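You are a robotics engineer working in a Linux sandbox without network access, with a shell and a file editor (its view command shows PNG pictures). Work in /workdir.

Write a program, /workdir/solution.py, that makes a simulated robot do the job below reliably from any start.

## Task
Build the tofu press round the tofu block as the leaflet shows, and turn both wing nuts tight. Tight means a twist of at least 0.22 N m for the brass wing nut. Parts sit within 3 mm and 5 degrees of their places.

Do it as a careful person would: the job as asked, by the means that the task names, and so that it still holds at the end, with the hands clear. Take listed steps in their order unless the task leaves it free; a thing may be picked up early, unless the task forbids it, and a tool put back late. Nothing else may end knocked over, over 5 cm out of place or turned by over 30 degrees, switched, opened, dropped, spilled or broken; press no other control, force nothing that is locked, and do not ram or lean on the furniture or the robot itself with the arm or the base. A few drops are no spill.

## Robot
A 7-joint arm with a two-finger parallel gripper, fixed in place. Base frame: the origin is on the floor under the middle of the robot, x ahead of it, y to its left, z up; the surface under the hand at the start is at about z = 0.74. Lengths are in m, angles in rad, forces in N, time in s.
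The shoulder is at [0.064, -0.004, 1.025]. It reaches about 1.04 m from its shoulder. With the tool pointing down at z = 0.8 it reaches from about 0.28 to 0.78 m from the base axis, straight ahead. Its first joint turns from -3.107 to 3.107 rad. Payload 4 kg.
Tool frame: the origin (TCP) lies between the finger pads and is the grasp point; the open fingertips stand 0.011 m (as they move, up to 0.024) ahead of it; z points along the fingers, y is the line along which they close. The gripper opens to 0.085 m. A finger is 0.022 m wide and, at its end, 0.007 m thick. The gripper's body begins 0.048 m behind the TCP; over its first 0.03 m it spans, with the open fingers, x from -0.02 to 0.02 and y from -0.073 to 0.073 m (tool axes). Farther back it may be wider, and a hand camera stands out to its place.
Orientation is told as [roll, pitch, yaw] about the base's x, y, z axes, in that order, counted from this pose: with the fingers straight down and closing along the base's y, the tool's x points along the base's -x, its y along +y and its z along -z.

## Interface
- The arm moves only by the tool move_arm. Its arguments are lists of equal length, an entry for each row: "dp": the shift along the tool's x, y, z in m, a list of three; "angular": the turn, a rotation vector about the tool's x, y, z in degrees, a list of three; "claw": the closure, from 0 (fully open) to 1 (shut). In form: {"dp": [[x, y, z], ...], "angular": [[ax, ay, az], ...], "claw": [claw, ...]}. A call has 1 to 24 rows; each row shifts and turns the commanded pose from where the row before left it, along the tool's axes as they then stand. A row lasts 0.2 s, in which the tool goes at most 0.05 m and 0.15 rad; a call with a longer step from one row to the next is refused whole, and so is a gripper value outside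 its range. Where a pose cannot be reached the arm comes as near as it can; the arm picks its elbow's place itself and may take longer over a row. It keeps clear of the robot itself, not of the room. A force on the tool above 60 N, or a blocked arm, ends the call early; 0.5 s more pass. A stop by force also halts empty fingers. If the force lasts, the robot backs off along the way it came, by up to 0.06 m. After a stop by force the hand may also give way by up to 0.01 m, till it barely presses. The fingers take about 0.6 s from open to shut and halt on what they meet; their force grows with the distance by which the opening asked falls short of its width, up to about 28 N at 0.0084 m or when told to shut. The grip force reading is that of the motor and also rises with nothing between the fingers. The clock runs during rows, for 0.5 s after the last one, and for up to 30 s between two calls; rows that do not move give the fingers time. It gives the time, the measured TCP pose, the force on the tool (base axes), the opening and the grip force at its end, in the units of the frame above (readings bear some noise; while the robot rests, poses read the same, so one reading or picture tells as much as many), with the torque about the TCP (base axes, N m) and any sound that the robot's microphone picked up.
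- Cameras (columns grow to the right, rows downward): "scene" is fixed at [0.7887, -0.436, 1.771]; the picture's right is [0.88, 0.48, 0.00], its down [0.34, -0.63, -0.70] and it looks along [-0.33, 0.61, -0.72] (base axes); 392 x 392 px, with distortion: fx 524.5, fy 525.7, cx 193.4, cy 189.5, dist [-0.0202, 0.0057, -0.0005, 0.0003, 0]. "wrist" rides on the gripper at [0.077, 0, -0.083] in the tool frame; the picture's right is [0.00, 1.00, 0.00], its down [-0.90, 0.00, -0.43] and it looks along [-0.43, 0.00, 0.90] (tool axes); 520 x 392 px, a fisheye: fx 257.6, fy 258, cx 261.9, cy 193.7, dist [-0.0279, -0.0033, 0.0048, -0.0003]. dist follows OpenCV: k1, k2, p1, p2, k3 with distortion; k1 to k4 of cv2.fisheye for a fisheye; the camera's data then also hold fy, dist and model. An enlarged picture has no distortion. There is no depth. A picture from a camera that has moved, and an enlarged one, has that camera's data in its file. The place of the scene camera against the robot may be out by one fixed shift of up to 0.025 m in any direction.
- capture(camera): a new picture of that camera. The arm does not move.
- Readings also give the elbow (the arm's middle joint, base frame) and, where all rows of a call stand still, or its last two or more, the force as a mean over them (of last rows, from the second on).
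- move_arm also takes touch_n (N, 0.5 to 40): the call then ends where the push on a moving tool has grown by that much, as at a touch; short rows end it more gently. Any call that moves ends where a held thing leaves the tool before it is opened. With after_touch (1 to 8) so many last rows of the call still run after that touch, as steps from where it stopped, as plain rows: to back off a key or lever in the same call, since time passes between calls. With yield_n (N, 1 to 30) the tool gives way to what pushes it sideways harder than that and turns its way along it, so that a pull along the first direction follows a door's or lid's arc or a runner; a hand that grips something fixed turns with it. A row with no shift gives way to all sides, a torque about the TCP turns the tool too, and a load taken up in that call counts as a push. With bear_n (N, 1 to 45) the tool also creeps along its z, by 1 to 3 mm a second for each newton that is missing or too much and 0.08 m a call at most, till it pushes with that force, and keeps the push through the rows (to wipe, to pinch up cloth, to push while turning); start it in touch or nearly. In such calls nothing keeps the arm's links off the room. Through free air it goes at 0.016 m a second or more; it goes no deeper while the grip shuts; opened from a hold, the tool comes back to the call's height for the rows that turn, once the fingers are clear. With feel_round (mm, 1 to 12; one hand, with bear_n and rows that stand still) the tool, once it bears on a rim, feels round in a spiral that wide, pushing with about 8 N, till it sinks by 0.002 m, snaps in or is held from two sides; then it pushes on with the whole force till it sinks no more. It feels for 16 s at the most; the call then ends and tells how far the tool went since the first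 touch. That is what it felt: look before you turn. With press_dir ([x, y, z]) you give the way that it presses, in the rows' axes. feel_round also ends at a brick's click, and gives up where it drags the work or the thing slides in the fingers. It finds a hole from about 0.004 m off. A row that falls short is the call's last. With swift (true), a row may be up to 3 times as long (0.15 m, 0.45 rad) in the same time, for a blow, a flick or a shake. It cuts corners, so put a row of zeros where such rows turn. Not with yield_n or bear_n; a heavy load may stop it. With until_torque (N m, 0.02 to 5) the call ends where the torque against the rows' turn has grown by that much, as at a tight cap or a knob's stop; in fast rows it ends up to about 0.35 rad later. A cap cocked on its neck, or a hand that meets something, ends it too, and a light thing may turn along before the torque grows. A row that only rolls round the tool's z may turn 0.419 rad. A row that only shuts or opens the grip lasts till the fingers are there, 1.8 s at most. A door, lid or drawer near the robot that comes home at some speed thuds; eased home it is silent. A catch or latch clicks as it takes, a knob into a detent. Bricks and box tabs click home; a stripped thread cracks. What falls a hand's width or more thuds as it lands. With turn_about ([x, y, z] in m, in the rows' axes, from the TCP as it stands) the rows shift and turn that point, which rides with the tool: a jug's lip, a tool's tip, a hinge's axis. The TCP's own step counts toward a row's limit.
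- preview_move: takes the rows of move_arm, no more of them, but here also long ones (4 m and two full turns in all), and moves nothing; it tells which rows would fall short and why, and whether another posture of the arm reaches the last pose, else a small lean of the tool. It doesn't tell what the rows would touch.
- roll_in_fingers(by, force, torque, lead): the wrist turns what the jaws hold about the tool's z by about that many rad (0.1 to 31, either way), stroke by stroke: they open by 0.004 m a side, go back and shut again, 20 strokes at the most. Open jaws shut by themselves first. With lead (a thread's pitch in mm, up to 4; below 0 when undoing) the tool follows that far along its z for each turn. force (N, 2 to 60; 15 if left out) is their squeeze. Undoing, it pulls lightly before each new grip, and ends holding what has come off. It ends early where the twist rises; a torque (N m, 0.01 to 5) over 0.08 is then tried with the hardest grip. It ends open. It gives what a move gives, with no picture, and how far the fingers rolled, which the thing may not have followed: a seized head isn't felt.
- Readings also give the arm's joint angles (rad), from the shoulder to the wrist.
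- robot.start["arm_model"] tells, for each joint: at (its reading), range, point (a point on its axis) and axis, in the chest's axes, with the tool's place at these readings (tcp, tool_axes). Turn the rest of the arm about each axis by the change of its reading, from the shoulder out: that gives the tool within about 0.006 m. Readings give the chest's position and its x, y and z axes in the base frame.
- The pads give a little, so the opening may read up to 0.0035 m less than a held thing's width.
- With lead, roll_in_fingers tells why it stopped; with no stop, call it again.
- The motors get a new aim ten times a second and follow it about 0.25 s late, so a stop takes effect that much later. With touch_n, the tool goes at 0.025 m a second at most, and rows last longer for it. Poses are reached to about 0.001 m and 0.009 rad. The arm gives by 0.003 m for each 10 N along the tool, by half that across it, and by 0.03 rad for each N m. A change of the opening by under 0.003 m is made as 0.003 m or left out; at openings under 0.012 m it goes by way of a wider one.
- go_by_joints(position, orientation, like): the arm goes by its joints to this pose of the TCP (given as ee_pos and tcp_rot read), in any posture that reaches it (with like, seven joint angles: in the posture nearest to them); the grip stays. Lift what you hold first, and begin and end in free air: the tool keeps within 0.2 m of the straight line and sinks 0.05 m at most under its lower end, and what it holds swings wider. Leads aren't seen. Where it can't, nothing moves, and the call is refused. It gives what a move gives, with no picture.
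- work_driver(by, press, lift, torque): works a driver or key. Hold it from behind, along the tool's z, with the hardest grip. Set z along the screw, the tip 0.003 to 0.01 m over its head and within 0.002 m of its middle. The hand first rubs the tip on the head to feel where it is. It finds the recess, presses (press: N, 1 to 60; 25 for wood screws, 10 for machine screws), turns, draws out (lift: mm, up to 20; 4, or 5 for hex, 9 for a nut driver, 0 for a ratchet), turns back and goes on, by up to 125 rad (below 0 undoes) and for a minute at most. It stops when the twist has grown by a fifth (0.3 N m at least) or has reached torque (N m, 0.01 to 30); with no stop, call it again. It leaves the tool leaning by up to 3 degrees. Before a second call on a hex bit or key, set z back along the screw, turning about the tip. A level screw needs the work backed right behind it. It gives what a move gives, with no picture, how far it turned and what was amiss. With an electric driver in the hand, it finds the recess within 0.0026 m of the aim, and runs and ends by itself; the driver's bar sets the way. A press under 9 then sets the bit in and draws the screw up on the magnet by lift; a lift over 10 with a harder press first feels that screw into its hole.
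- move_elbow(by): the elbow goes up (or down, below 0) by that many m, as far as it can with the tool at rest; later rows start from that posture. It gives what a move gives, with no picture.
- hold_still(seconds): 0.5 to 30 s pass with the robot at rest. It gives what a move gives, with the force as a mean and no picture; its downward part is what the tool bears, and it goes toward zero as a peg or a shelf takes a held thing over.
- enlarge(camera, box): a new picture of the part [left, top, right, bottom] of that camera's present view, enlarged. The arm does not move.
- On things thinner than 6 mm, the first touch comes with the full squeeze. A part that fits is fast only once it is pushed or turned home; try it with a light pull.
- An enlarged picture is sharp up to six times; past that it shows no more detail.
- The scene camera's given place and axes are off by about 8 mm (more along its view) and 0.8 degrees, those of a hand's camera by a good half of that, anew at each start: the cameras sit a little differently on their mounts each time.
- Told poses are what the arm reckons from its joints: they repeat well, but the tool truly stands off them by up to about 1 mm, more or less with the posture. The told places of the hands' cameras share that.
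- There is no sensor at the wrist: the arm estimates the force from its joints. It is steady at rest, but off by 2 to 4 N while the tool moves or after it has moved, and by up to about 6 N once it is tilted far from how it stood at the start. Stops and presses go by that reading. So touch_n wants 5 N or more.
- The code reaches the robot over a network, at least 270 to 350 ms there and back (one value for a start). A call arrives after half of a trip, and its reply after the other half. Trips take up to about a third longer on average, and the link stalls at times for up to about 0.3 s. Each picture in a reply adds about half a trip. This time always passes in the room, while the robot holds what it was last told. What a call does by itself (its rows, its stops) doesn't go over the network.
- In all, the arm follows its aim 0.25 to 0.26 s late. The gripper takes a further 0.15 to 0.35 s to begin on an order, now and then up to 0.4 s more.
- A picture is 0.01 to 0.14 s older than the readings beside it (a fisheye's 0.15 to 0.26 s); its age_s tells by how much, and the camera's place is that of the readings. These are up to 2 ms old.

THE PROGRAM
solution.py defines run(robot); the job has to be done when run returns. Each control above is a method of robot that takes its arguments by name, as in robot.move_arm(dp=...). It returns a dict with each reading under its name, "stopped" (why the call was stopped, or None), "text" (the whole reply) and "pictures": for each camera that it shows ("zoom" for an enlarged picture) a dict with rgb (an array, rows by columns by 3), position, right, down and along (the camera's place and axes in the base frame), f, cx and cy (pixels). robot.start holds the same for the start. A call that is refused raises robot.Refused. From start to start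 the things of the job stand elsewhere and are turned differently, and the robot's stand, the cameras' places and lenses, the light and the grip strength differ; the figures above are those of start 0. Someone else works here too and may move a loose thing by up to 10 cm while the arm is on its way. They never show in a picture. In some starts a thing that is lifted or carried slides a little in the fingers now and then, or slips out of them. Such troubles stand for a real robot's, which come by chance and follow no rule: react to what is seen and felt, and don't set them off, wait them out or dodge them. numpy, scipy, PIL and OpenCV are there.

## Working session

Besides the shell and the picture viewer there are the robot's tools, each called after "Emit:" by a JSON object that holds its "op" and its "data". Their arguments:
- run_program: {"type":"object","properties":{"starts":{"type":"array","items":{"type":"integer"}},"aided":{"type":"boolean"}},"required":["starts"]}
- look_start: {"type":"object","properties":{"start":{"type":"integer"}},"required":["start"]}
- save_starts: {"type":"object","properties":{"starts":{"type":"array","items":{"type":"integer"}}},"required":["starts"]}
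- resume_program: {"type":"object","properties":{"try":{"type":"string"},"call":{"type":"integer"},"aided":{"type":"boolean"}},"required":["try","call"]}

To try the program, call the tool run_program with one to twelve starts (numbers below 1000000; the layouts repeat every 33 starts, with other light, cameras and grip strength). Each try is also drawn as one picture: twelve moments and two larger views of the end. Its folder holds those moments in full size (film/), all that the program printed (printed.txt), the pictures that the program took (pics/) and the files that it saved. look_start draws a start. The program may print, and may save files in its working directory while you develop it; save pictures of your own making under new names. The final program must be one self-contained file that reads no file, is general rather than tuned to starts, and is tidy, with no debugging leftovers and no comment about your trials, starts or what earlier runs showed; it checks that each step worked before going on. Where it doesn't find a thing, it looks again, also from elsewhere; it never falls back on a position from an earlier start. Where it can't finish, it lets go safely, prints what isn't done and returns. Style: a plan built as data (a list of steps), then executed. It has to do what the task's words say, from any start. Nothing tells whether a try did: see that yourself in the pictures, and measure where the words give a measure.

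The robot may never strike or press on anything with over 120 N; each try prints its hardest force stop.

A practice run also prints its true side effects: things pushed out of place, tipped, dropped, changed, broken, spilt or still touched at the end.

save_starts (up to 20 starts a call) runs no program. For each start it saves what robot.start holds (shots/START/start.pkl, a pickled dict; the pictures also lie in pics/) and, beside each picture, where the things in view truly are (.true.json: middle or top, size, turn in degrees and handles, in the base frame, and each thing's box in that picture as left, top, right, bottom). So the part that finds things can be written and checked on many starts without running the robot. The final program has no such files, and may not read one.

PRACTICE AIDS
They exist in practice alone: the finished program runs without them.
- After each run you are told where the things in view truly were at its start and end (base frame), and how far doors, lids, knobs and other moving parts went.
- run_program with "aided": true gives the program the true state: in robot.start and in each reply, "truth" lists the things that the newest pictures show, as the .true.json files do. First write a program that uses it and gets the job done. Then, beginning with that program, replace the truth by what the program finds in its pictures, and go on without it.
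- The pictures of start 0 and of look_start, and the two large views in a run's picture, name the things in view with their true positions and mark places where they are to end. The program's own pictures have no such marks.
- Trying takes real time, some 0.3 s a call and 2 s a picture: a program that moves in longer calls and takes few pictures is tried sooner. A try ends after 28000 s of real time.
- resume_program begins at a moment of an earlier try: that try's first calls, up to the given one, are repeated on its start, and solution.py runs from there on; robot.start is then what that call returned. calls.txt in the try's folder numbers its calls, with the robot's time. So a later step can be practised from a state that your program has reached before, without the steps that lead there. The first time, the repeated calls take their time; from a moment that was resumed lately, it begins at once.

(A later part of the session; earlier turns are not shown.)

```bash
cd /workdir; cat src/b_vision.py src/c_find.py
```

```text
# ---------------------------------------------------------------- pictures and edge fitting

BLOOM, CREASE = 0.5, 0.5
WIDE_REACH = (3, 2, 1.2, 0.8, 0.6, 0.5)


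class Camera:
    """The hand camera: its lens, where it is said to sit, and the error found in that."""

    def __init__(self, picture, tool):
        self.lens = picture
        self.mount = inv(tool) @ told_pose(picture)
        self.error = np.eye(4)

    def at(self, tool):
        return tool @ self.mount @ self.error


def told_pose(picture):
    T = np.eye(4)
    axes = np.array([picture["right"], picture["down"], picture["along"]], float).T
    T[:3, :3] = Rotation.from_matrix(axes).as_matrix()
    T[:3, 3] = picture["position"]
    return T


def to_pixels(lens, points):
    """Pixels of points given in the camera's frame. The fisheye's centre counts from a pixel's corner."""
    x, y, z = np.moveaxis(points, -1, 0)
    centre = np.array([lens["cx"], lens["cy"]])
    if lens.get("model") == "fisheye":
        centre = centre - 0.5
        radius = np.hypot(x, y) + 1e-12
        angle = np.minimum(np.arctan2(radius, z), 1.5)
        scale = angle * np.polyval(np.r_[lens["dist"][::-1], 1], angle ** 2) / radius
    else:
        scale = 1 / np.maximum(z, 1e-4)
    return centre + np.stack([lens["f"] * x * scale, lens.get("fy", lens["f"]) * y * scale], -1)


def in_picture(lens, pixels, margin):
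    height, width = lens["rgb"].shape[:2]
    inside = ((pixels >= margin) & (pixels <= np.array([width, height]) - 1 - margin)).all(-1)
    if lens.get("model") == "fisheye":
        inside &= norm(pixels - [lens["cx"], lens["cy"]]) < 0.5 * width - margin
    return inside


class View:
    """One picture of the hand camera, with the pose and the opening of the hand."""

    def __init__(self, picture, camera, opening):
        self.lens, self.camera = picture, camera
        self.tool = told_pose(picture) @ inv(camera.mount)
        self.hand = hand(opening).fingers
        self.rgb = cv2.GaussianBlur(picture["rgb"].astype(np.float32), (0, 0), 0.6)
        self.tone = 40 * np.log(self.rgb + 40)

    @property
    def eye(self):
        return self.camera.at(self.tool)

    def world(self, thing):
        return self.tool @ thing.pose if thing.held else thing.pose

    def pixels(self, points):
        return to_pixels(self.lens, apply(inv(self.eye), points))

    def sample(self, image, pixels):
        flat = pixels.reshape(len(pixels), -1, 2).astype(np.float32)
        values = cv2.remap(image, flat[..., 0], flat[..., 1], cv2.INTER_LINEAR, borderMode=cv2.BORDER_REPLICATE)
        return values.reshape(pixels.shape[:-1] + image.shape[2:])

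    def sees(self, points, things=(), margin=4):
        """Which points are in the picture and hidden neither by the hand nor by the things."""
        eye = self.eye[:3, 3]
        seen = in_picture(self.lens, self.pixels(points), margin)
        solids = [(self.tool, prism, 1.5 * MM) for prism in self.hand]
        solids += [(self.world(t), t.shape, 0.0) for t in things if t.pose is not None]
        for T, solid, grown in solids:
            back = inv(T)
            seen[seen] = ~solid.hides(apply(back, eye), apply(back, points[seen]), grown)
        return seen


class Edges:
    """The visible edge points of a thing in a view, and the contrast across each of them."""
    STEP = 0.5

    def __init__(self, view, thing, things, reach):
        shape, T, eye = thing.shape, view.world(thing), view.eye
        sight = unit(apply(inv(T), eye[:3, 3]) - shape.points)
        a, b = (shape.first * sight).sum(1), (shape.second * sight).sum(1)
        outline = a * b < 0
        corner = unit(shape.first + shape.second)
        grazing = unit(np.cross(shape.tangents, sight))
        grazing *= np.sign((grazing * corner).sum(1))[:, None]
        bevel = np.where(shape.smooth, 0, shape.bevel)[:, None]
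        local = shape.points + bevel * (np.where(outline[:, None], grazing, corner) - np.sqrt(2) * corner)
        keep = np.where(shape.smooth, outline, np.maximum(a, b) > 0.02)
        keep &= abs((shape.tangents * sight).sum(1)) < 0.97
        keep[keep] = view.sees(apply(T, shape.points[keep] + 0.15 * MM * corner[keep]), things)
        self.view, self.thing, self.count = view, thing, int(keep.sum())
        if not self.count:
            return
        local, self.outline, self.lengths = local[keep], outline[keep], shape.lengths[keep]
        points = apply(T, local)
        self.at = view.pixels(points)
        slope = np.stack([(view.pixels(points + 1e-5 * axis) - self.at) / 1e-5 for axis in np.eye(3)], -1)
        along = unit(np.einsum("nij,nj->ni", slope, shape.tangents[keep] @ T[:3, :3].T))
        self.across = np.c_[-along[:, 1], along[:, 0]]
        push = np.einsum("ni,nij->nj", self.across, slope)
        self.scale = norm(push)
        own, seen = push @ T[:3, :3], push @ eye[:3, :3]
        self.by_thing = np.c_[own, np.cross(local - shape.middle, own)]
        self.by_bloom = np.sign((own * grazing[keep]).sum(1)) * self.outline
        self.by_camera = -np.c_[seen, np.cross(apply(inv(eye), points), seen)]
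        span = int(np.clip(reach * np.median(self.scale), 3, 70) / self.STEP)
        self.offsets = np.arange(-span, span + 1) * self.STEP
        steps = np.arange(-span - 2, span + 3) * self.STEP
        width = np.clip(self.lengths * self.scale / 2, 1, 5)[:, None, None, None]
        grid = (self.at[:, None, None] + steps[None, :, None, None] * self.across[:, None, None]
                + np.linspace(-1, 1, 5)[None, None, :, None] * width * along[:, None, None])
        profile = view.sample(view.tone, grid).mean(2)
        self.contrast = norm(profile[:, 4:] - profile[:, :-4])

    def peaks(self, reach):
        """For each point the offset in pixels of the likeliest edge nearby, and its contrast."""
        c = self.contrast
        near = np.exp(-0.5 * (self.offsets[1:-1] / np.maximum(reach * self.scale, 1.5)[:, None] / 0.6) ** 2)
        crest = (c[:, 1:-1] >= c[:, :-2]) & (c[:, 1:-1] > c[:, 2:])
        rows, best = np.arange(len(c)), np.argmax(crest * np.sqrt(c[:, 1:-1]) * near, axis=1) + 1
        left, top, right = c[rows, best - 1], c[rows, best], c[rows, best + 1]
        fine = np.clip(0.5 * (left - right) / np.minimum(left - 2 * top + right, -1e-6), -0.5, 0.5)
        return self.offsets[best] + fine * self.STEP, top * crest[rows, best - 1]

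    def support(self, moves):
        """How much contrast lies under the edges after each of these small moves of the thing."""
        strength = self.contrast / (self.contrast + 6)
        strength = (strength - strength.mean(1, keepdims=True)) * self.lengths[:, None]
        index = np.rint((moves @ self.by_thing.T - self.offsets[0]) / self.STEP).astype(int)
        return strength[np.arange(self.count), np.clip(index, 0, len(self.offsets) - 1)].sum(1)


def nudge(thing, move):
    """Moves a thing by a small twist about its middle, in its own axes."""
    middle = pose(thing.shape.middle)
    thing.pose = thing.pose @ middle @ pose(move[:3], move[3:]) @ inv(middle)


def visible_edges(views, thing, things, reach):
    edges = [Edges(view, thing, things, reach) for view in views]
    return [e for e in edges if e.count]


def sweep(views, thing, things, directions):
    """Tries a grid of moves along the given twists (each at full range) and takes the best."""
    directions = np.array(directions, float)
    reach = norm(directions[:, :3]).max() + norm(directions[:, 3:]).max() * norm(thing.shape.size) / 3
    edges = visible_edges(views, thing, things, 1.3 * reach)
    if not edges:
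        return
    steps = np.linspace(-1, 1, 17)
    moves = np.array(list(itertools.product(steps, repeat=len(directions)))) @ directions
    for e in edges:
        blur = reach / 16 * np.median(e.scale) / e.STEP
        e.contrast = ndimage.maximum_filter1d(e.contrast, 2 * int(blur / 2) + 1, axis=1)
    nudge(thing, moves[np.argmax(sum(e.support(moves) for e in edges))])


def fit(views, free, things, camera_sigma=None, reaches=WIDE_REACH[1:]):
    """Refines poses so that the things' edges lie on those in the pictures.

    `free` maps each thing to how far it may be off, as six sigmas in its own axes. With
    `camera_sigma` the camera's error is refined too. Returns, for each thing, the share of its
    visible outline that was found and the length of that outline.
    """
    own = [np.r_[sigma, BLOOM] for sigma in free.values()]
    sigmas = np.concatenate(own + ([camera_sigma] if camera_sigma is not None else []))
    moved = np.zeros(len(sigmas))
    for reach in np.array(reaches) * MM:
        rows, misses, weights, noises, found = [], [], [], [], {}
        for k, thing in enumerate(free):
            hit = total = 0.0
            for e in visible_edges(views, thing, things, 1.5 * reach):
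                miss, contrast = e.peaks(reach)
                noise = np.hypot(0.3, 0.12 * MM * e.scale)
                row = np.zeros((e.count, len(sigmas)))
                row[:, 7 * k:7 * k + 7] = np.c_[e.by_thing, e.by_bloom]
                if camera_sigma is not None:
                    row[:, -6:] = e.by_camera
                miss = miss - e.by_bloom * moved[7 * k + 6]
                trust = contrast ** 2 / (contrast ** 2 + 16) * np.where(e.outline, 1, CREASE)
                rows.append(row)
                misses.append(miss)
                weights.append(trust * e.lengths / (15 * MM) / noise ** 2)
                noises.append(np.maximum(1.5 * noise, 0.3 * reach * e.scale))
                hit += e.lengths[e.outline & (contrast > 2) & (abs(miss) < 3 * noise)].sum()
                total += e.lengths[e.outline].sum()
            found[thing] = (hit / max(total, 1e-9), total)
        if not rows:
            break
        rows, misses, weights, noises = map(np.concatenate, (rows, misses, weights, noises))
        step = np.zeros(len(sigmas))
        for _ in range(8):
            w = weights / (1 + ((misses - rows @ step) / noises) ** 2) ** 2
            step = np.linalg.solve(rows.T @ (rows * w[:, None]) + np.diag(sigmas ** -2.0),
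                                   rows.T @ (w * misses) - moved / sigmas ** 2)
        moved += step
        for k, thing in enumerate(free):
            nudge(thing, step[7 * k:7 * k + 6])
        if camera_sigma is not None:
            views[0].camera.error = views[0].camera.error @ pose(step[-6:-3], step[-3:])
    fit.bloom = moved[6::7]
    return found


def sigmas(x, y, z, roll, pitch, yaw):
    """Six uncertainties, given in mm and degrees."""
    return np.r_[np.array([x, y, z]) * MM, np.array([roll, pitch, yaw]) * DEG]


def in_plane(normal, sliding, leaving, spinning, tipping):
    """Uncertainties (mm, degrees) of a thing that can slide and spin on a plane with this normal."""
    along = abs(normal) > 0.7
    return sigmas(*np.where(along, leaving, sliding), *np.where(along, spinning, tipping))


def track(views, thing, things, otherwise=None, inertia=0.0):
    """Follows a thing that may have slid on the table or between the pads; tells how well it fits.

    `otherwise` is another pose that it may have; `inertia` is a bonus for its having stayed put.
    """
    first, normal, second = thing.pose[:3, :3] if thing.held else thing.pose[[0, 2, 1], :3]
    before, sigma, zero = thing.pose, in_plane(normal, 4, 0.3, 5, 0.3), np.zeros(3)
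    results = []
    for play, bonus in ((np.minimum(sigma, sigmas(*[0.12] * 6)), inertia), (sigma, 0)):
        thing.pose = before
        results.append((fit(views, {thing: play}, things)[thing][0] + bonus, thing.pose))
    for distance, angle in ((6 * MM, 7 * DEG), (13 * MM, 14 * DEG), (22 * MM, 14 * DEG)):
        thing.pose = before
        sweep(views, thing, things, [np.r_[first * distance, zero], np.r_[second * distance, zero],
                                     np.r_[zero, normal * angle]])
        results.append((fit(views, {thing: sigma}, things)[thing][0] - 4 * distance, thing.pose))
    thing.pose = before if otherwise is None else otherwise
    share = fit(views, {thing: sigmas(2, 2, 2, 5, 5, 5)}, things, reaches=WIDE_REACH)[thing][0]
    results.append((share - 0.12 * (otherwise is None), thing.pose))
    share, thing.pose = max(results, key=lambda result: result[0])
    return share


# ---------------------------------------------------------------- finding things

# Brightness, redness and yellowness against the table's, in shade and in light.
MATERIALS = {
    "table": ((-0.35, 0.02, 0.03), (0.2, -0.02, -0.03)),
    "steel": ((-0.5, -0.08, -0.08), (0.1, -0.1, -0.12)),
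    "white": ((0.3, -0.13, -0.13), (0.85, -0.17, -0.16)),
    "blue": ((-0.6, -0.25, -0.3), (0.1, -0.45, -0.5)),
    "brass": ((-0.3, 0.07, 0.35), (-0.5, 0.16, 0.95)),
    "pale wood": ((-0.4, 0.05, 0.19), (0.7, -0.08, 0.02)),
    "red wood": ((-0.35, 0.25, 0.16), (0.0, 0.22, 0.12)),
    "dark wood": ((-0.3, 0.13, 0.04), (-1.6, 0.1, 0.07)),
}
CAMERA_PLAY = sigmas(4, 4, 8, 0.5, 0.5, 0.5)
FOUND = 0.6
TINT_SPREAD = np.array([0.2, 0.035, 0.05], np.float32)


def tints(rgb):
    light = np.log(rgb + 12)
    return np.stack([light.mean(-1), light[..., 0] - light[..., 1], light[..., 1] - light[..., 2]], -1)


def square(middle, half, count):
    """A grid of points on the table."""
    steps = np.linspace(-half, half, count)
    x, y = np.meshgrid(middle[0] + steps, middle[1] + steps, indexing="ij")
    return np.stack([x, y, np.full_like(x, TABLE_Z)], -1)


def table_tint(samples, guess):
    """The middle of the samples that have about the guessed hue."""
    for _ in range(3):
        alike = norm((samples - guess)[:, 1:]) < 0.045
        guess = np.median(samples[alike], axis=0) if alike.any() else guess
    return guess


class Relief:
    """A map of the heights of the things on the table, each grown by a margin."""
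    CELL, HALF = 2.5 * MM, 1.25

    def __init__(self, things, margin=4 * MM):
        self.spots = square((0, 0), self.HALF, round(2 * self.HALF / self.CELL) + 1)[..., :2]
        self.heights = np.full(self.spots.shape[:2], TABLE_Z)
        for thing in things:
            if thing.pose is not None and not thing.held:
                corners = apply(thing.pose, thing.shape.corners)
                low, high = self.cells(np.array([corners.min(0) - 3 * margin, corners.max(0) + 3 * margin]))
                area = np.s_[low[0]:high[0] + 1, low[1]:high[1] + 1]
                tops = [prism.tops(thing.pose, self.spots[area], margin) for prism in thing.shape.prisms]
                self.heights[area] = np.max(tops + [self.heights[area]], axis=0)

    def cells(self, points):
        return np.clip(np.rint((points[..., :2] + self.HALF) / self.CELL).astype(int), 0, len(self.heights) - 1)

    def under(self, points):
        cells = self.cells(points)
        return self.heights[cells[..., 0], cells[..., 1]]

    def clears(self, points):
        return (points[..., 2] > self.under(points) - 1e-4).all(-1)

    def free_spots(self, middle, rim, near, count=8):
        """Roomy places well inside the rim and within easy reach of the arm, each with a toll."""
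        spots = self.spots[::4, ::4]
        room = ndimage.distance_transform_edt(self.heights[::4, ::4] <= TABLE_Z) * 4 * self.CELL
        usable = (abs(norm(spots - middle) - 0.48) < 0.14) & (inside(rim, spots) > 0) & (room > 0.035)
        room = np.clip(np.minimum(room, inside(rim, spots) + 0.05), 0.01, 0.13)
        tolls = np.where(usable, 0.25 / room + 4 * norm(spots - near[:2]), np.inf)
        while count and tolls.min() < np.inf:
            best = np.unravel_index(np.argmin(tolls), tolls.shape)
            yield spots[best], tolls[best]
            tolls[norm(spots - spots[best]) < 0.08] = np.inf
            count -= 1


def inside(rim, points):
    """How far points lie inside a convex rim, seen from above."""
    return -(points[..., :2] @ rim[:, :2].T + rim[:, 2]).max(-1)


class Overhead:
    """A view thrown onto the table top, with the materials and the edges in it marked."""
    SIZE = 440

    def __init__(self, view, table, load=None):
        self.view, self.eye = view, view.eye[:3, 3]
        axis, lens = view.eye[:3, 2], view.lens
        distance = (TABLE_Z - self.eye[2]) / axis[2]
        half = distance * min(0.6 * lens["rgb"].shape[1] / lens["f"], 1)
        spots = square(self.eye + distance * axis, half, self.SIZE)
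        self.corner, self.cell = spots[0, 0, :2], 2 * half / (self.SIZE - 1)
        self.seen = view.sees(spots.reshape(-1, 3), [load] if load else []).reshape(spots.shape[:2])
        self.seen &= unit(self.eye - spots)[..., 2] > 0.55
        self.seen[[0, -1]] = self.seen[:, [0, -1]] = False
        pixels = view.pixels(spots)
        tint = tints(view.sample(view.rgb, pixels))
        tint = (tint - table_tint(tint[self.seen][::7], table).astype(np.float32)) / TINT_SPREAD
        likeness = {}
        for name, ends in MATERIALS.items():
            shade, light = np.array(ends, np.float32) / TINT_SPREAD
            along = np.clip((tint - shade) @ (light - shade) / norm(light - shade) ** 2, 0, 1)
            likeness[name] = (2 + ((tint - shade - along[..., None] * (light - shade)) ** 2).sum(-1)) ** -3
        total = sum(likeness.values()) + 20 ** -3
        self.materials = {name: (value / total * self.seen).astype(np.float16) for name, value in likeness.items()}
        tone = view.sample(view.tone, pixels)
        dx, dy = np.gradient(tone, axis=(0, 1))
        power = (dx ** 2 + dy ** 2).sum(-1)
        crest = (power / (ndimage.maximum_filter(power, 3) + 1e-6)) ** 3 * self.seen / (power + 1.5)
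        self.edges = np.dstack([(dy ** 2 - dx ** 2).sum(-1) * crest, -2 * (dx * dy).sum(-1) * crest])

    def shadow(self, points):
        """Where in the grid the rays through these points meet the table."""
        stretch = (self.eye[2] - TABLE_Z) / np.maximum(self.eye[2] - points[..., 2:], 0.02)
        return (self.eye[:2] - self.corner + (points[..., :2] - self.eye[:2]) * stretch) / self.cell

    def pick(self, image, points):
        cells = np.clip(self.shadow(points) + 0.5, 0, self.SIZE - 1).astype(int)
        return image[cells[..., 0], cells[..., 1]]

    def evidence(self, kind, known, blur):
        """Maps of what is seen, of the kind's material and of the way that edges run.

        Known things count less; a thing that is not a part lies under them, so they hide it.
        """
        novel = np.ones(self.seen.shape, np.float32)
        for thing in known:
            for prism in thing.shape.prisms:
                corners = self.shadow(apply(thing.pose, prism.corners))[:, ::-1]
                cv2.fillConvexPoly(novel, cv2.convexHull(np.rint(corners).astype(np.int32)),
                                   0.6 if kind.grips and thing.kind is not LEAFLET_STAND else 0)
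        sigma, seen = max(blur / self.cell, 0.8), self.seen & (novel > 0)
        colour = cv2.GaussianBlur(self.materials[kind.material] * novel, (0, 0), sigma)
        edges = cv2.GaussianBlur(self.edges, (0, 0), sigma) * 1.6 * sigma
        edges *= (novel / np.maximum(norm(edges), 1))[..., None]
        return np.dstack([seen, colour * seen, edges])


def table_rim(overheads):
    """The table top's outline, as the lines that bound it."""
    spots = square((0, 0), 1.1, 221)
    seen = sum(o.pick(o.seen, spots).astype(int) for o in overheads)
    table = sum(o.pick(o.materials["table"], spots) for o in overheads)
    patches, _ = ndimage.label(ndimage.binary_opening(table > np.maximum(0.6 * seen, 1.1), iterations=2))
    sizes = np.bincount(patches[patches > 0], minlength=2)
    if sizes.max() < 300:
        raise Trouble("the table cannot be made out")
    return ConvexHull(spots[(sizes > 0.1 * sizes.max())[patches]][:, :2]).equations


class Search:
    """Guesses many poses for a thing, rests them on what is known, and improves the best of them."""

    def __init__(self, kind, overheads, things, random, habit):
        self.kind, self.overheads, self.random, self.habit = kind, overheads, random, habit
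        self.known = [t for t in things if t.pose is not None and not t.held]
        self.relief = Relief(self.known if kind.grips else [], 0)
        self.relief.heights = ndimage.minimum_filter(self.relief.heights, 3)
        if any(t.kind is kind.stand and t.pose is None for t in things):
            self.relief.heights = np.maximum(self.relief.heights, TABLE_Z + kind.stand.shape.prisms[0].corners[-1, 2])
        shape = kind.shape
        core = random.uniform(shape.low, shape.high, (3000, 3))
        self.core = core[shape.distance(core) < -MM][:40]
        self.marks = random.choice(len(shape.points), 150, replace=False, p=shape.lengths / shape.lengths.sum())
        self.grain = np.clip(norm(shape.size) / 30, 3 * MM, 7 * MM)

    def focus(self, blur):
        self.maps = [o.evidence(self.kind, self.known, blur) for o in self.overheads]

    def rested(self, poses):
        points = spread(poses, self.kind.shape.points[self.marks])
        poses[:, 2, 3] += (self.relief.under(points) - points[..., 2]).max(1)
        return poses

    def scores(self, poses, count=150):
        shape, marks = self.kind.shape, self.marks[:count]
        points, core = spread(poses, shape.points[marks]), spread(poses, self.core[:count // 3])
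        tangents = spread(poses, shape.tangents[marks]) - poses[:, None, :3, 3]
        sums = np.zeros((4, len(poses)))
        for overhead, maps in zip(self.overheads, self.maps):
            colour = overhead.pick(maps, core)
            rows = colour[..., 0].any(1)
            eyes = np.einsum("ni,nij->nj", overhead.eye - poses[rows, :3, 3], poses[rows, :3, :3])
            a, b = (eyes @ n[marks].T - (n * shape.points)[marks].sum(1) for n in (shape.first, shape.second))
            edge, away = overhead.pick(maps, points[rows]), points[rows] - overhead.eye
            x, y = np.moveaxis(tangents[rows, :, :2] - away[..., :2] * tangents[rows, :, 2:] / away[..., 2:], -1, 0)
            outline, crease = edge[..., 0] * (a * b < 0), edge[..., 0] * ((a > 0) & (b > 0) & ~shape.smooth[marks])
            agreement = (edge[..., 2] * (x * x - y * y) + edge[..., 3] * 2 * x * y) / (x * x + y * y + 0.05)
            sums[:2] += colour[..., 1].mean(1), colour[..., 0].mean(1)
            sums[2:, rows] += ((outline + CREASE * crease) * agreement).mean(1), outline.mean(1)
        usual = poses[:, 2, :3] @ self.kind.rests[0][2, :3] > 0.98
        return 0.6 * sums[0] / (sums[1] + 0.3) + sums[2] / (sums[3] + 0.15) + self.habit * usual

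    def guesses(self, spots, count, tumbled):
        """Poses that cover places where the thing's material is seen from several sides."""
        rise = self.random.uniform(0, min(self.kind.shape.size[2], 0.04), len(spots))
        seeds = np.c_[spots[:, :2], self.relief.under(spots) + rise]
        seen, colour = sum(o.pick(maps, seeds)[:, :2] for o, maps in zip(self.overheads, self.maps)).T
        chance = (colour / (seen + 0.5)).astype(float) ** 4 * (seeds[:, 2] < TABLE_Z + 0.17) + 1e-12
        seeds = seeds[self.random.choice(len(seeds), count, p=chance / chance.sum())]
        poses = np.array(self.kind.rests)[self.random.integers(len(self.kind.rests), size=count)]
        if tumbled:
            poses[:, :3, :3] = Rotation.from_quat(self.random.normal(size=(count, 4))).as_matrix()
        poses = self.turned(poses, self.random.uniform(-np.pi, np.pi, (count, 1)) * [0, 0, 1])
        anchors = self.core[self.random.integers(len(self.core), size=count)]
        poses[:, :3, 3] = seeds - np.einsum("nij,nj->ni", poses[:, :3, :3], anchors)
        return self.rested(poses)

    def turned(self, poses, turns):
        """The poses, each turned about the thing's middle."""
        moved = poses.copy()
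        moved[:, :3, :3] = Rotation.from_rotvec(turns).as_matrix() @ poses[:, :3, :3]
        moved[:, :3, 3] += (poses - moved)[:, :3, :3] @ self.kind.shape.middle
        return moved

    def fittest(self, poses, scores, count, crowding):
        """The best poses, though not too many that are alike."""
        order = np.argsort(-scores)[:5 * count]
        x, z = poses[order, :3, 0], poses[order, :3, 2]
        traits = np.c_[spread(poses[order], self.kind.shape.middle[None])[:, 0] / (3 * self.grain),
                       1.5 * z, 2 * (x[:, :, None] * x[:, None]).reshape(-1, 9)]
        rivals = np.tril(cdist(traits, traits) < 1, -1).sum(1)
        return poses[order[np.argsort(crowding * np.sqrt(rivals) - scores[order])[:count]]]

    def best(self, spots, tumbled):
        """A few different poses that fit well."""
        self.focus(self.grain)
        poses = self.guesses(spots, 12000 if tumbled else 5000, tumbled)
        scores = np.concatenate([self.scores(part, 60) for part in np.array_split(poses, 6)])
        for keep, stride in ((250, 1.5), (80, 0.8), (30, 0.4), (15, 0.2)):
            poses = self.fittest(poses, scores, keep, 0.06)
            self.focus(min(stride, 1) * self.grain)
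            scores, broods = self.scores(poses), 600 // keep
            for _ in range(8 if tumbled else 4):
                steps = self.random.normal(size=(keep * broods, 5)) * self.random.random((keep * broods, 5))
                steps *= 2 * stride * self.grain
                turns = steps[:, 2:] * [2 * tumbled, 2 * tumbled, 1] * 3 / norm(self.kind.shape.size)
                young = self.turned(np.repeat(poses, broods, axis=0), turns)
                young[:, :2, 3] += steps[:, :2]
                fitness = self.scores(self.rested(young)).reshape(keep, broods)
                better = fitness.max(1) > scores
                poses[better] = young.reshape(keep, broods, 4, 4)[better, fitness.argmax(1)[better]]
                scores = np.maximum(scores, fitness.max(1))
        return self.fittest(poses, scores, 4, 1)


def locate(thing, overheads, things, spots, random, tumbled=False, hints=()):
    """Gives a thing the pose that fits the views best; tells the share of its outline found there."""
    thing.pose = None
    search, views = Search(thing.kind, overheads, things, random, 0.02 if tumbled else 0.1), [o.view for o in overheads]
    guesses = [(T, bool(thing.kind.grips)) for T in hints] + [(T, False) for T in search.best(spots, False)]
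    if tumbled and thing.kind.grips:
        guesses += [(T, True) for T in search.best(spots, True)]
    results = []
    for thing.pose, free in guesses:
        play = sigmas(3, 3, 3, 5, 5, 5) if free else in_plane(thing.pose[2, :3], 3, 0.5, 3, 0.3)
        share = fit(views, {thing: play}, things, reaches=(4, 3, 2, 1.2, 0.8))[thing][0]
        results.append((share + search.scores(thing.pose[None])[0] - 0.04 * free, thing.pose))
        note("    cand", thing.name, free, results[-1][0], share, tw(thing.pose))
    merit, thing.pose = max(results, key=lambda result: result[0])
    if thing.kind.reversible and thing.pose[2, 2] < 0:
        nudge(thing, np.r_[0, 0, 0, np.pi, 0, 0])
    return merit


def calibrate(views, thing, things):
    """Finds the camera's error from views of one thing from several sides."""
    camera, guess, sightings = views[0].camera, thing.pose, []
    for view in views:
        thing.pose = guess
        if view.sees(apply(guess, thing.shape.points)).mean() < 0.8:
            continue
        sweep([view], thing, things, [sigmas(14, 0, 0, 0, 0, 0), sigmas(0, 14, 0, 0, 0, 0), sigmas(0, 0, 0, 0, 0, 3)])
        share = fit([view], {thing: sigmas(5, 5, 5, 0.5, 0.5, 2)}, things, reaches=(5, 4, 3, 2, 1.2, 0.8))[thing][0]
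        note("  sighting", share, tw(inv(guess) @ thing.pose))
        if share > 0.4:
            sightings.append((view.tool @ camera.mount, inv(view.eye) @ thing.pose))
    if len(sightings) < 4:
        raise Trouble(f"the {thing.name} cannot be made out")

    def poses(x):
        return pose(x[:3], x[3:6]), on_table(*guess[:2, 3] + x[6:8], heading(guess) + x[8])

    def misses(x):
        error, place = poses(x)
        corners = thing.shape.corners[::2]
        gaps = [apply(eye @ error @ seen, corners) - apply(place, corners) for eye, seen in sightings]
        return np.r_[np.ravel(gaps) / MM, x[:6] / CAMERA_PLAY]

    camera.error, thing.pose = poses(least_squares(misses, np.zeros(9), loss="soft_l1", x_scale=MM).x)
    note("  coarse", tw(camera.error))
    for reaches in ((3, 2, 1.5, 1), (2, 1.2, 0.8, 0.6, 0.5)):
        share = fit(views, {thing: sigmas(2, 2, 0.1, 0.03, 0.03, 1)}, things, CAMERA_PLAY, reaches)[thing][0]
    note("  fine", tw(camera.error), share)
    if share < FOUND:
        raise Trouble("the hand camera's error cannot be measured")
```

```bash
cd /workdir; cat src/f_plan.py src/g_hands.py
```

```text
# ---------------------------------------------------------------- choosing grips

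ROOM, LITTLE_ROOM = 9 * MM, 4 * MM
HOVER = 0.06
MOST_TIP = 3 * DEG
SKEWS = (5, -5, 10, -10, 16, -16)


def gap(opening, tool, things):
    """The least distance between the hand and the things, which are given as (shape, pose)."""
    body, least = hand(opening), np.inf
    for shape, T in things:
        least = min(least, shape.distance(apply(inv(T) @ tool, body.points)).min(),
                    body.distance(apply(inv(tool) @ T, shape.points)).min())
    return least


@dataclass
class Move:
    """How to take a part (a grip, the tool's pose on it, the fingers' room), and where to: a target or a rest."""
    part: Thing
    grip: Grip
    approach: np.ndarray
    room: float
    to: np.ndarray
    final: bool
    cost: float


def way_out(tool):
    """The direction nearest to straight up in which the fingers slide along what they hold."""
    return unit(UP - tool[2, 1] * tool[:3, 1])


class Planner:
    """Finds grips that take a part to its place, by way of the table where no single grip does."""

    def __init__(self, bench, part):
        self.kin, self.rim, self.barred, self.width = bench.kin, bench.rim, bench.barred, bench.width
        self.part, self.kind = part, part.kind
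        others = [t for t in bench.things if t is not part]
        self.relief, self.bare_relief = Relief(others), Relief(others, 1.5 * MM)
        self.surroundings = [Relief([t for t in others if not t.seat and t is not bench.bed], margin)
                             for margin in (3 * MM, 7 * MM, 12 * MM)]
        self.spots = list(self.relief.free_spots(self.kin.shoulder[:2], bench.rim, bench.where(part)[:3, 3]))

    def effort(self, tools):
        """How awkward poses are for the arm; infinite where they, or the way up, are out of reach."""
        q = self.kin.joints(tools)
        effort = (q[..., 6] / 2.6) ** 4 + (q[..., 4] / 1.5) ** 2 + (q[..., 5] / 1.9) ** 6 + (0.3 / q[..., 3]) ** 2
        above = lifted(tools, HOVER + 0.02)
        swerve = norm((self.kin.within_reach(above) - above)[..., :2, 3])
        free = np.isfinite(effort) & (swerve < 0.025) & self.kin.reaches(self.kin.within_reach(lifted(tools, 0.16)))
        return np.where(free, effort + swerve / 0.02, np.inf)

    def efforts(self, T, tools, corners):
        """The effort of each of the tool's poses on the part at T, if it keeps the hand over the table."""
        up = T[2] @ tools
        possible = (up[:, 2] < -np.cos(62 * DEG)) & (abs(up[:, 1]) < np.sin(42 * DEG))
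        lowest = np.einsum("nij,nj->ni", corners[possible], up[possible, :3]).min(1, initial=0.1)
        possible[possible] = lowest + up[possible, 3] > TABLE_Z + 1.2 * MM
        efforts = np.full(len(tools), np.inf)
        efforts[possible] = self.effort(T @ tools[possible]) + (4 * up[:, 1] ** 2 + 8 * (1 + up[:, 2]) ** 3)[possible]
        return efforts

    def crowding(self, tools, opening):
        """A toll on poses at the press that bring the hand near the things round about it."""
        points = spread(tools, hand(opening).points)
        return sum(toll * ~relief.clears(points) for relief, toll in zip(self.surroundings, (30, 6, 2)))

    def room(self, tool, width):
        """How far the fingers can stand off a thing of that width on each side; zero if they do not fit."""
        for room, relief in ((ROOM, self.relief), (LITTLE_ROOM, self.bare_relief)):
            points = apply(tool, hand(width + 2 * room).points)
            if (relief.clears(points) and relief.clears(points + 0.03 * way_out(tool))
                    and self.bare_relief.clears(apply(tool, hand(width).points))):
                return room
        return 0.0

    def placements(self):
        rests = [*self.kind.rests] + [rest @ HALF_TURN for rest in self.kind.rests if abs(rest[2, 2]) < 0.5]
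        for spot, toll in self.spots:
            for rest, yaw in itertools.product(rests, np.arange(12) * 30 * DEG):
                T = self.kind.resting(rest, *spot, yaw)
                points = apply(T, self.kind.shape.points[::3])
                if all(self.relief.clears(points + [*side, 0]) for side in circle(0, 0, 0.012, 4)):
                    yield T, toll + 3

    def parking(self, tool):
        """A pose of the tool, turned about the upright, that sets the held part down in a free place."""
        options = []
        for (spot, toll), yaw in itertools.product(self.spots, np.arange(12) * 30 * DEG):
            turned = turn(z=yaw) @ tool
            points = apply(turned @ self.part.pose, self.part.shape.points)
            lowest = min(points[:, 2].min(), apply(turned, hand(self.width).corners)[:, 2].min())
            offset = np.r_[spot - points[:, :2].mean(0), TABLE_Z + MM - lowest]
            if self.relief.clears(points + offset) and self.room(shift(*offset) @ turned, self.width) == ROOM:
                options.append((self.effort(shift(*offset) @ turned) + toll, shift(*offset) @ turned))
        effort, best = min(options, key=lambda option: option[0], default=(np.inf, None))
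        if effort == np.inf:
            raise Trouble(f"there is no room to put the {self.part.name} down")
        return best

    def stroke(self, random):
        """Start and end of a level stroke of the shut fingertips that pushes or draws the part into the open."""
        part, options = self.part, []
        points, top = apply(part.pose, part.shape.points), Relief([part], 0)
        for angle in np.arange(16) * np.pi / 8:
            way = np.array([np.cos(angle), np.sin(angle), 0])
            ahead = points + np.array([0.01, 0.025, 0.045])[:, None, None] * way
            blocked = np.clip(self.bare_relief.under(ahead) - ahead[..., 2], 0, 0.02).mean() / (0.5 * MM)
            blocked += 2 * (inside(self.rim, part.middle + 0.04 * way) < min(0, inside(self.rim, part.middle)))
            line = part.middle - np.arange(0, 0.12, MM)[:, None] * way
            edge = line[max(np.flatnonzero(top.under(line) > TABLE_Z), default=0)]
            heights = np.arange(points[:, 2].min() + 3 * MM, top.under(edge + 2 * MM * way) - 3 * MM, 4 * MM)
            starts = [(np.r_[(edge - 0.016 * way)[:2], z], 0.05, 30 * (z - heights[0])) for z in heights]
            starts.append((np.r_[part.middle[:2], top.under(part.middle) - 3 * MM], 0.035, 1.5))
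            for (tips, length, cost), roll in itertools.product(starts, np.arange(4) * np.pi / 2):
                start = shift(*tips) @ turn(z=angle + roll) @ DOWN @ shift(z=-fingertip(0))
                tools = np.array([shift(*way * length * t) @ start for t in np.linspace(0, 1, 5)])
                if tips[2] > TABLE_Z + 2 * MM and self.bare_relief.clears(spread(tools, hand(0).points)).all():
                    options.append((blocked + cost + self.effort(tools).max() / 3 + random.random(), start, tools[-1]))
        cost, *stroke = min(options, key=lambda option: option[0], default=(np.inf,))
        if cost == np.inf:
            raise Lost(part, "can be neither gripped nor pushed")
        return stroke

    def first_move(self, targets, entry, direct=True):
        """The move that the part needs next; unless `direct`, it goes to the table first."""
        return (direct and self.search(targets, entry, [], self.kind.fitting, True, ())
                or self.search(targets, entry, list(self.placements()), self.kind.handling, direct, SKEWS))

    def squared(self):
        """The pose that a wing nut would have if it had not rolled or tipped, with its wing tips where they are."""
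        T = self.part.pose
        up = max(np.vstack([np.eye(3)[1:], -np.eye(3)[1:]]) @ T[:3, :3].T, key=lambda axis: axis[2])
        tips = apply(T, WING_TIPS)
        square = shift(*tips) @ turn(*unit(np.cross(up, UP)) * np.arccos(min(up[2], 1))) @ shift(*-tips) @ T
        floor = apply(T, NUT.points)[:, 2].min()
        return lifted(square, (floor if floor > TABLE_Z + 2 * MM else TABLE_Z) - apply(square, NUT.points)[:, 2].min())

    def approaches(self, grips, skews):
        """For each grip the effort, the tool's pose on the part and the fingers' room; askew if need be."""
        tries = [(0, grips.tools)] + [(abs(skew), np.array([g.askew(skew * DEG) for g in grips.all])) for skew in skews]
        if self.kind is WING_NUT:
            tries[1:1] = [(1 + mm, inv(self.part.pose) @ lifted(self.squared(), mm * MM) @ grips.tools) for mm in (0, 1.5)]
        best, tools, rooms = np.full(len(grips.all), np.inf), grips.tools.copy(), np.zeros(len(grips.all))
        for toll, tried in tries:
            efforts = self.efforts(self.part.pose, tried, grips.corners) + toll
            for n in np.flatnonzero(efforts < best):
                room = self.room(self.part.pose @ tried[n], grips.all[n].width)
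                if room and efforts[n] + 4 * (room < ROOM) < best[n] and (self.part, grips.all[n]) not in self.barred:
                    best[n], tools[n], rooms[n] = efforts[n] + 4 * (room < ROOM), tried[n], room
        return best, tools, rooms

    def search(self, targets, entry, placements, grips, direct, skews):
        """The first move of the cheapest chain of moves; room for the hand at a placement is checked as needed."""
        openings, approaches, rooms = self.approaches(grips, skews)
        if openings.min() == np.inf:
            return None
        tolls = np.array([toll for _, toll in placements])
        efforts = np.array([self.efforts(T, grips.tools, grips.corners) for T, _ in placements])
        endings = np.full((len(targets), len(grips.all)), np.inf)
        for ending, target in zip(endings, targets):
            T, tools = lifted(target, entry), self.kind.fitting.tools
            ending[:len(tools)] = np.minimum(self.effort(T @ tools),
                                             self.effort(self.kin.tipped(T, T[:3, 3], MOST_TIP) @ tools) + 12)
            ending[:len(tools)] += self.crowding(target @ tools, self.kind.grips[0].width + 6 * MM)
        checked = set()
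        while True:
            values, stops = [grips.costs + endings.min(0)], []
            for _ in range(5 if placements else 0):
                onward = efforts + (tolls + (efforts + values[-1]).min(1))[:, None]
                stops.append(onward.argmin(0))
                values.append(grips.costs + onward.min(0))
            totals = np.array(values) + openings
            if not direct:
                totals[0] = np.inf
            if totals.min() == np.inf:
                return None
            depth, first = np.unravel_index(totals.argmin(), totals.shape)
            chain, n = [], first
            for level in reversed(range(depth)):
                chain.append(stops[level][n])
                n = np.argmin(efforts[chain[-1]] + values[level])
            if checked.issuperset(chain):
                goal = placements[chain[0]][0] if depth else targets[endings[:, first].argmin()]
                return Move(self.part, grips.all[first], approaches[first], rooms[first], goal, not depth, totals.min())
            for k in set(chain) - checked:
                checked.add(k)
                for n in np.flatnonzero(np.isfinite(efforts[k])):
                    if self.room(placements[k][0] @ grips.tools[n], grips.all[n].width) < ROOM:
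                        efforts[k, n] = np.inf


# ---------------------------------------------------------------- taking, putting down and fitting

END_DIP, END_PLAY = 3.2 * MM, 2.5 * MM
SOFT_SQUEEZE = 5 * MM


class Handler(Lookout):
    """Takes parts and sets them down, looking before and after."""

    def __init__(self, robot):
        super().__init__(robot)
        self.barred = set()

    def measure(self, thing, otherwise=None):
        """Looks closely at a thing on the table or in the hand; tells how far it had moved."""
        before = thing.pose
        views = self.close_views(self.outline(thing), 14)
        share = track(views, thing, self.things, otherwise)
        moved = norm(apply(thing.pose, thing.shape.corners) - apply(before, thing.shape.corners)).max()
        note("  measure", snap(views, self.things, [thing]), thing.name, share, tw(inv(before) @ thing.pose))
        if share < FOUND:
            thing.pose = before
            raise Lost(thing)
        return moved

    def take(self, move):
        """Picks a part up; False if it was found so far from its place that the grip must be chosen anew."""
        part, grip, arm = move.part, move.grip, self.arm
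        way = way_out(part.pose @ move.approach)
        self.ready(grip.width + 2 * move.room)
        self.travel(shift(*way * HOVER) @ part.pose @ move.approach)
        if self.measure(part) > 5 * MM:
            return False
        tool, part.seat = part.pose @ move.approach, None
        self.move(self.kin.within_reach(shift(*way * 0.04) @ tool))
        if self.lower(tool) > 2 * MM:
            self.barred.add((part, grip))
            raise Lost(part, "cannot be reached that way")
        for opening in (grip.width + 2 * MM, grip.width - SOFT_SQUEEZE) if part.kind.soft else (0,):
            arm.grip(opening, settle=part.kind.soft)
        note("  grip", part.name, arm.opening * 1000, arm.stopped, arm.force)
        if abs(arm.opening - grip.width + 2 * MM * part.kind.soft) > 6 * MM:
            arm.grip(grip.width + 2 * move.room)
            self.barred.add((part, grip))
            raise Lost(part, "is not between the fingers")
        slid = twist(inv(arm.tool) @ tool) * [1, 0, 1, 0, 1, 0]
        part.pose, unmoved = (pose(slid[:3], slid[3:]) @ inv(T) for T in (grip.tool, move.approach))
        part.held, self.load, self.width, self.barred = True, part, grip.width, set()
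        if part.kind is TOFU_BLOCK and grip.width > 45 * MM:
            part.shape = tofu_block(arm.opening / MM)
        self.rise(np.clip(np.ptp(self.outline(part)[:, 2]) + 0.015, 0.035, 0.08), way)
        self.measure(part, None if np.allclose(part.pose, unmoved) else unmoved)
        return True

    def let_go(self, room=ROOM):
        part = self.load
        part.pose, part.shape, part.held, self.load = self.where(part), part.kind.shape, False, None
        self.arm.grip(max(self.width, self.arm.opening) + 2 * room)

    def put_down(self, move):
        """Sets the load on the table: square if the hand has room for that, else as it is, to right itself."""
        part, planner = self.load, Planner(self, self.load)
        tool = move.to @ inv(part.pose)
        if planner.efforts(shift(z=MM), tool[None], hand(self.width).corners[None])[0] == np.inf:
            tool = move.to @ move.grip.tool
        self.travel(lifted(tool, 0.03))
        for height in (0.008, 0.3 * MM):
            self.measure(part)
            lowest = min(apply(tool @ part.pose, part.shape.points)[:, 2].min(),
                         apply(tool, hand(self.width).corners)[:, 2].min() - MM)
            if self.lower(self.kin.within_reach(lifted(tool, TABLE_Z + height - lowest))) > 5 * MM:
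                raise Trouble(f"there is no room to put the {part.name} down")
        self.let_go()
        part.pose = shift(*(part.middle - apply(move.to, part.shape.middle))[:2]) @ move.to
        self.rise(HOVER)
        self.measure(part)

    def feel_round(self):
        """Bears lightly on the load and feels round for the place where it sinks in."""
        p0 = self.arm.tool
        self.arm.send([Arm.STILL] * 2, bear_n=6, feel_round=4, press_dir=(-self.arm.tool[2, :3]).tolist())
        self.arm.aim = self.arm.tool
        note("  feel", (self.arm.tool - p0)[:3, 3] * 1000, self.arm.force, self.robot.log[-1][2]["text"][-300:])
        self.check_load()

    def shove(self, part):
        """Moves a part that cannot be gripped a little way with the fingertips."""
        start, end = Planner(self, part).stroke(self.random)
        note(" shove", part.name, tw(part.pose), tw(start), tw(end))
        self.ready(0)
        self.travel(lifted(start, HOVER))
        if self.measure(part) < 5 * MM:
            self.move(lifted(start, 0.03))
            short = self.lower(start, push=6)
            self.arm.follow([lifted(end, max(short - MM, 0))], step=4 * MM, touch_n=12)
            part.seat, self.barred = None, set()
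            raise Lost(part, "had to be pushed free")

    def free_hand(self):
        """Sets down whatever may still be held; tells where the part has to be looked for."""
        part = self.load
        if not self.fingers_empty():
            self.rise(HOVER)
            tool = Planner(self, part).parking(self.arm.tool)
            self.travel(lifted(tool, 0.04))
            self.lower(tool, push=6)
        self.let_go()
        spot, part.pose = part.middle, None
        return spot

    def recover(self, trouble):
        """Frees the hand, backs off and looks anew where things may have changed."""
        lost = trouble.thing if isinstance(trouble, Lost) else None
        spots = [lost.middle if lost and lost.pose is not None and not lost.held else self.arm.tool[:3, 3]]
        if self.load:
            spots.insert(0, self.free_hand())
        if self.lowest(self.arm.tool) < self.ceiling():
            self.rise(HOVER)
        if self.rim is not None:
            self.review(spots[0], suspect=lost)
            if norm(spots[-1][:2] - spots[0][:2]) > 0.1:
                self.review(spots[-1])
            self.find_missing()


class Builder(Handler):
    """Fits parts into the seats on the bed."""

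    def __init__(self, robot, seats):
        super().__init__(robot)
        self.seats, self.order, self.inspected = seats, [seat.kind for seat in seats], False

    def occupant(self, seat):
        return next((t for t in self.things if t.seat is seat), None)

    def loose(self, kind):
        """The parts of a kind that are not fitted; one that lies on the bed or has tumbled comes alone."""
        parts = [t for t in self.things if t.kind is kind and t.pose is not None and not t.seat]
        tumbled = [t for t in parts if t.pose[2, :3] @ kind.rests[0][2, :3] < 0.9 and t.kind is not WING_NUT]
        return [t for t in parts if self.on_bed(t)] or tumbled or parts

    def on_bed(self, part):
        points = apply(inv(self.bed.pose) @ part.pose, part.shape.points)
        return (abs(points[:, :2]) < BED.high[:2] - 5 * MM).all(1).any()

    def advance(self, parts, seat, direct=True):
        """Makes the next move of one of the parts; tells its place on the bed if it is now held ready for that."""
        targets = [self.bed.pose @ place for place in seat.places]
        moves = [Planner(self, part).first_move(targets, seat.entry + 5 * MM, direct) for part in parts]
        if not any(moves):
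            return self.shove(self.random.choice(parts))
        move = min(filter(None, moves), key=lambda move: move.cost)
        note(" move", move.part.name, move.final, move.cost, move.room * 1000, tw(move.part.pose), tw(move.to), tw(move.grip.tool))
        if self.take(move):
            return inv(self.bed.pose) @ move.to if move.final else self.put_down(move)

    def fetch(self, seat):
        """Clears the way to a seat and gets a part into the hand for it; tells which way round it goes in."""
        for _ in range(20):
            stage, parts = self.order.index(seat.kind), self.loose(seat.kind)
            on_top = [t for t in self.things if t.kind.grips and t.pose is not None and self.on_bed(t)
                      and (not t.seat or self.order.index(t.kind) > stage)]
            if not parts or any(t.tight for t in on_top):
                raise Trouble(f"there is no {seat.kind.name} to be had")
            if on_top and on_top != parts[:1]:
                part = max(on_top, key=lambda t: self.outline(t)[:, 2].max() + (not t.seat and t not in parts))
                self.advance([part], self.seats[self.order.index(part.kind)], direct=False)
            elif (place := self.advance(parts, seat)) is not None:
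                return place
        raise Trouble(f"the {seat.kind.name} could not be got into a fitting grip")

    def look_at_bed(self, inertia=0.0):
        """Measures the bed with what is built on it, and the part in the hand."""
        bed, before, held = self.bed, self.bed.pose, self.load.pose
        bed.pose = on_table(*before[:2, 3], heading(before))
        views = self.close_views(np.vstack([self.outline(t) for t in (bed, self.load)]), 0)
        found = fit(views, {bed: sigmas(2, 2, 0.4, 0.03, 0.03, 1)}, self.things, reaches=WIDE_REACH)[bed][0]
        if found < 0.4:
            note("  bed", snap(views, self.things, [bed]), found)
            bed.pose = before
            raise Lost(bed)
        self.carry_along(before)
        share = track(views, self.load, self.things, inertia=inertia)
        note("  bed", snap(views, self.things, [bed, self.load]), tw(inv(before) @ bed.pose), found, tw(inv(held) @ self.load.pose), share)
        if share < 0.75:
            self.load.pose = held
            self.measure(self.load)

    def tool_for(self, place, height):
        """The tool's pose with the load over a place on the bed, tipped a little if the arm needs that."""
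        over = self.bed.pose @ lifted(place, height)
        tools = [self.kin.tipped(over @ inv(self.load.pose), over[:3, 3], angle)
                 for angle in np.linspace(0, 1.3 * MOST_TIP, 20)]
        return tools[np.argmax(self.kin.reaches(np.array(tools)))]

    def line_up(self, place, height):
        """Holds the load that high over its place, looking and correcting till it is true."""
        for _ in range(4):
            aimed = self.tool_for(place, height)
            self.move(self.kin.within_reach(aimed), step=0.01)
            expected = aimed @ self.load.pose, self.bed.pose
            self.look_at_bed()
            off = misfit(self.load.shape, inv(self.bed.pose) @ aimed @ self.load.pose, inv(expected[1]) @ expected[0])
            if norm(off[:3]) + norm(off[3:]) * norm(self.load.shape.size) / 2 < 1.6 * MM:
                break
        self.move(self.tool_for(place, height), step=0.003)

    def clearance(self, place, height):
        """How far the opened hand keeps off what is built, with the load that high over a place."""
        built = [(t.shape, t.pose) for t in self.things if t.seat or t is self.bed]
        return gap(self.width + 6 * MM, self.tool_for(place, height), built)

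    def release_height(self, seat, place):
        """How far over its place the load must be let go for the hand to keep off what is built."""
        least = seat.entry - 0.5 * MM if seat.snug else 0.7 * MM
        for height in np.arange(least, np.clip(seat.entry / 3, least + 2.5 * MM, 0.02), 0.5 * MM):
            if self.clearance(place, height) > 1.2 * MM:
                return height
        raise Trouble(f"the {self.load.name} sits badly in the fingers")

    def dipped(self, place, end):
        """A place, with that end of the load dipped and drawn back from the end of the recess."""
        return place @ shift(-end * END_PLAY) @ turn(y=end * END_DIP / self.load.shape.high[0])

    def leading_end(self, seat, place):
        """The end that goes first into a snug seat: the one under the camera, if the hand has room for that."""
        front = np.sign(self.load.pose[0, 0]) * seat.snug
        rooms = [min(self.clearance(self.dipped(place, end), seat.entry), 3 * MM) for end in (front, -front)]
        return -front if rooms[1] > rooms[0] + 1.2 * MM else front

    def insert(self, seat, place):
        """Lowers the load into its place; where it catches, lifts it, looks and tries again.

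        In a snug seat one end dips in short of the recess's end, and then slides up to that.
        """
        part, top = self.load, seat.entry + 5 * MM + END_DIP * seat.snug
        self.travel(self.tool_for(self.dipped(place, self.leading_end(seat, place)), seat.entry + 0.04))
        self.measure(part)
        self.look_at_bed()
        for attempt, aside in enumerate(np.array([(0, 0), (0, 0), (0, 1), (0, -1), (1, 0), (-1, 0)]) * MM):
            end = self.leading_end(seat, place)
            aim = self.dipped(place, end) @ shift(*aside)
            self.line_up(aim, top)
            height = self.release_height(seat, aim)
            note("  at entry", misfit(part.shape, self.where(part), self.bed.pose @ aim) * [1e3, 1e3, 1e3, 57.3, 57.3, 57.3], height * 1000, "end", end * np.sign(part.pose[0, 0]))
            heights = np.linspace(top, height, int((top - height) / (3.9 * MM)) + 2)[1:]
            short = self.lower(*[self.tool_for(aim, h) for h in heights])
            if short > 2 * MM and part.kind is WING_NUT:
                self.feel_round()
            self.look_at_bed(inertia=0.12)
            off = misfit(part.shape, self.where(part), self.bed.pose @ aim)
            leeway = np.clip(seat.entry / 3, 2.2 * MM, 4 * MM) + 0.4 * MM * attempt * (short < MM)
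            note("  down", short * 1000, off * [1e3, 1e3, 1e3, 57.3, 57.3, 57.3], self.arm.force)
            if off[2] - end * off[4] * part.shape.high[0] < height + leeway and norm(off[3:]) < 4 * DEG:
                if seat.snug:
                    slide = (self.bed.pose @ place)[:3, 0] * end * (END_PLAY + 1.5 * MM)
                    self.arm.follow([shift(*slide) @ self.arm.aim], step=MM, touch_n=7)
                return
            self.rise(top - off[2])
        raise Trouble(f"the {part.name} does not go into its place")

    def install(self, seat):
        """Brings a part into the seat, unless one has fallen into it, and checks that it sits there."""
        part = next((t for t in self.loose(seat.kind) if self.sits_in(t, seat)), None)
        if not part:
            place, part = self.fetch(seat), self.load
            self.insert(seat, place)
            self.let_go(3 * MM)
            part.pose = self.bed.pose @ place
            self.rise(0.05)
        part.seat, part.tight, self.inspected = seat, False, False
        self.review(self.bed.middle, (0.27, 0.27, 0.27))
        if not part.seat:
            print(f"The {part.name} does not sit right yet.")
```

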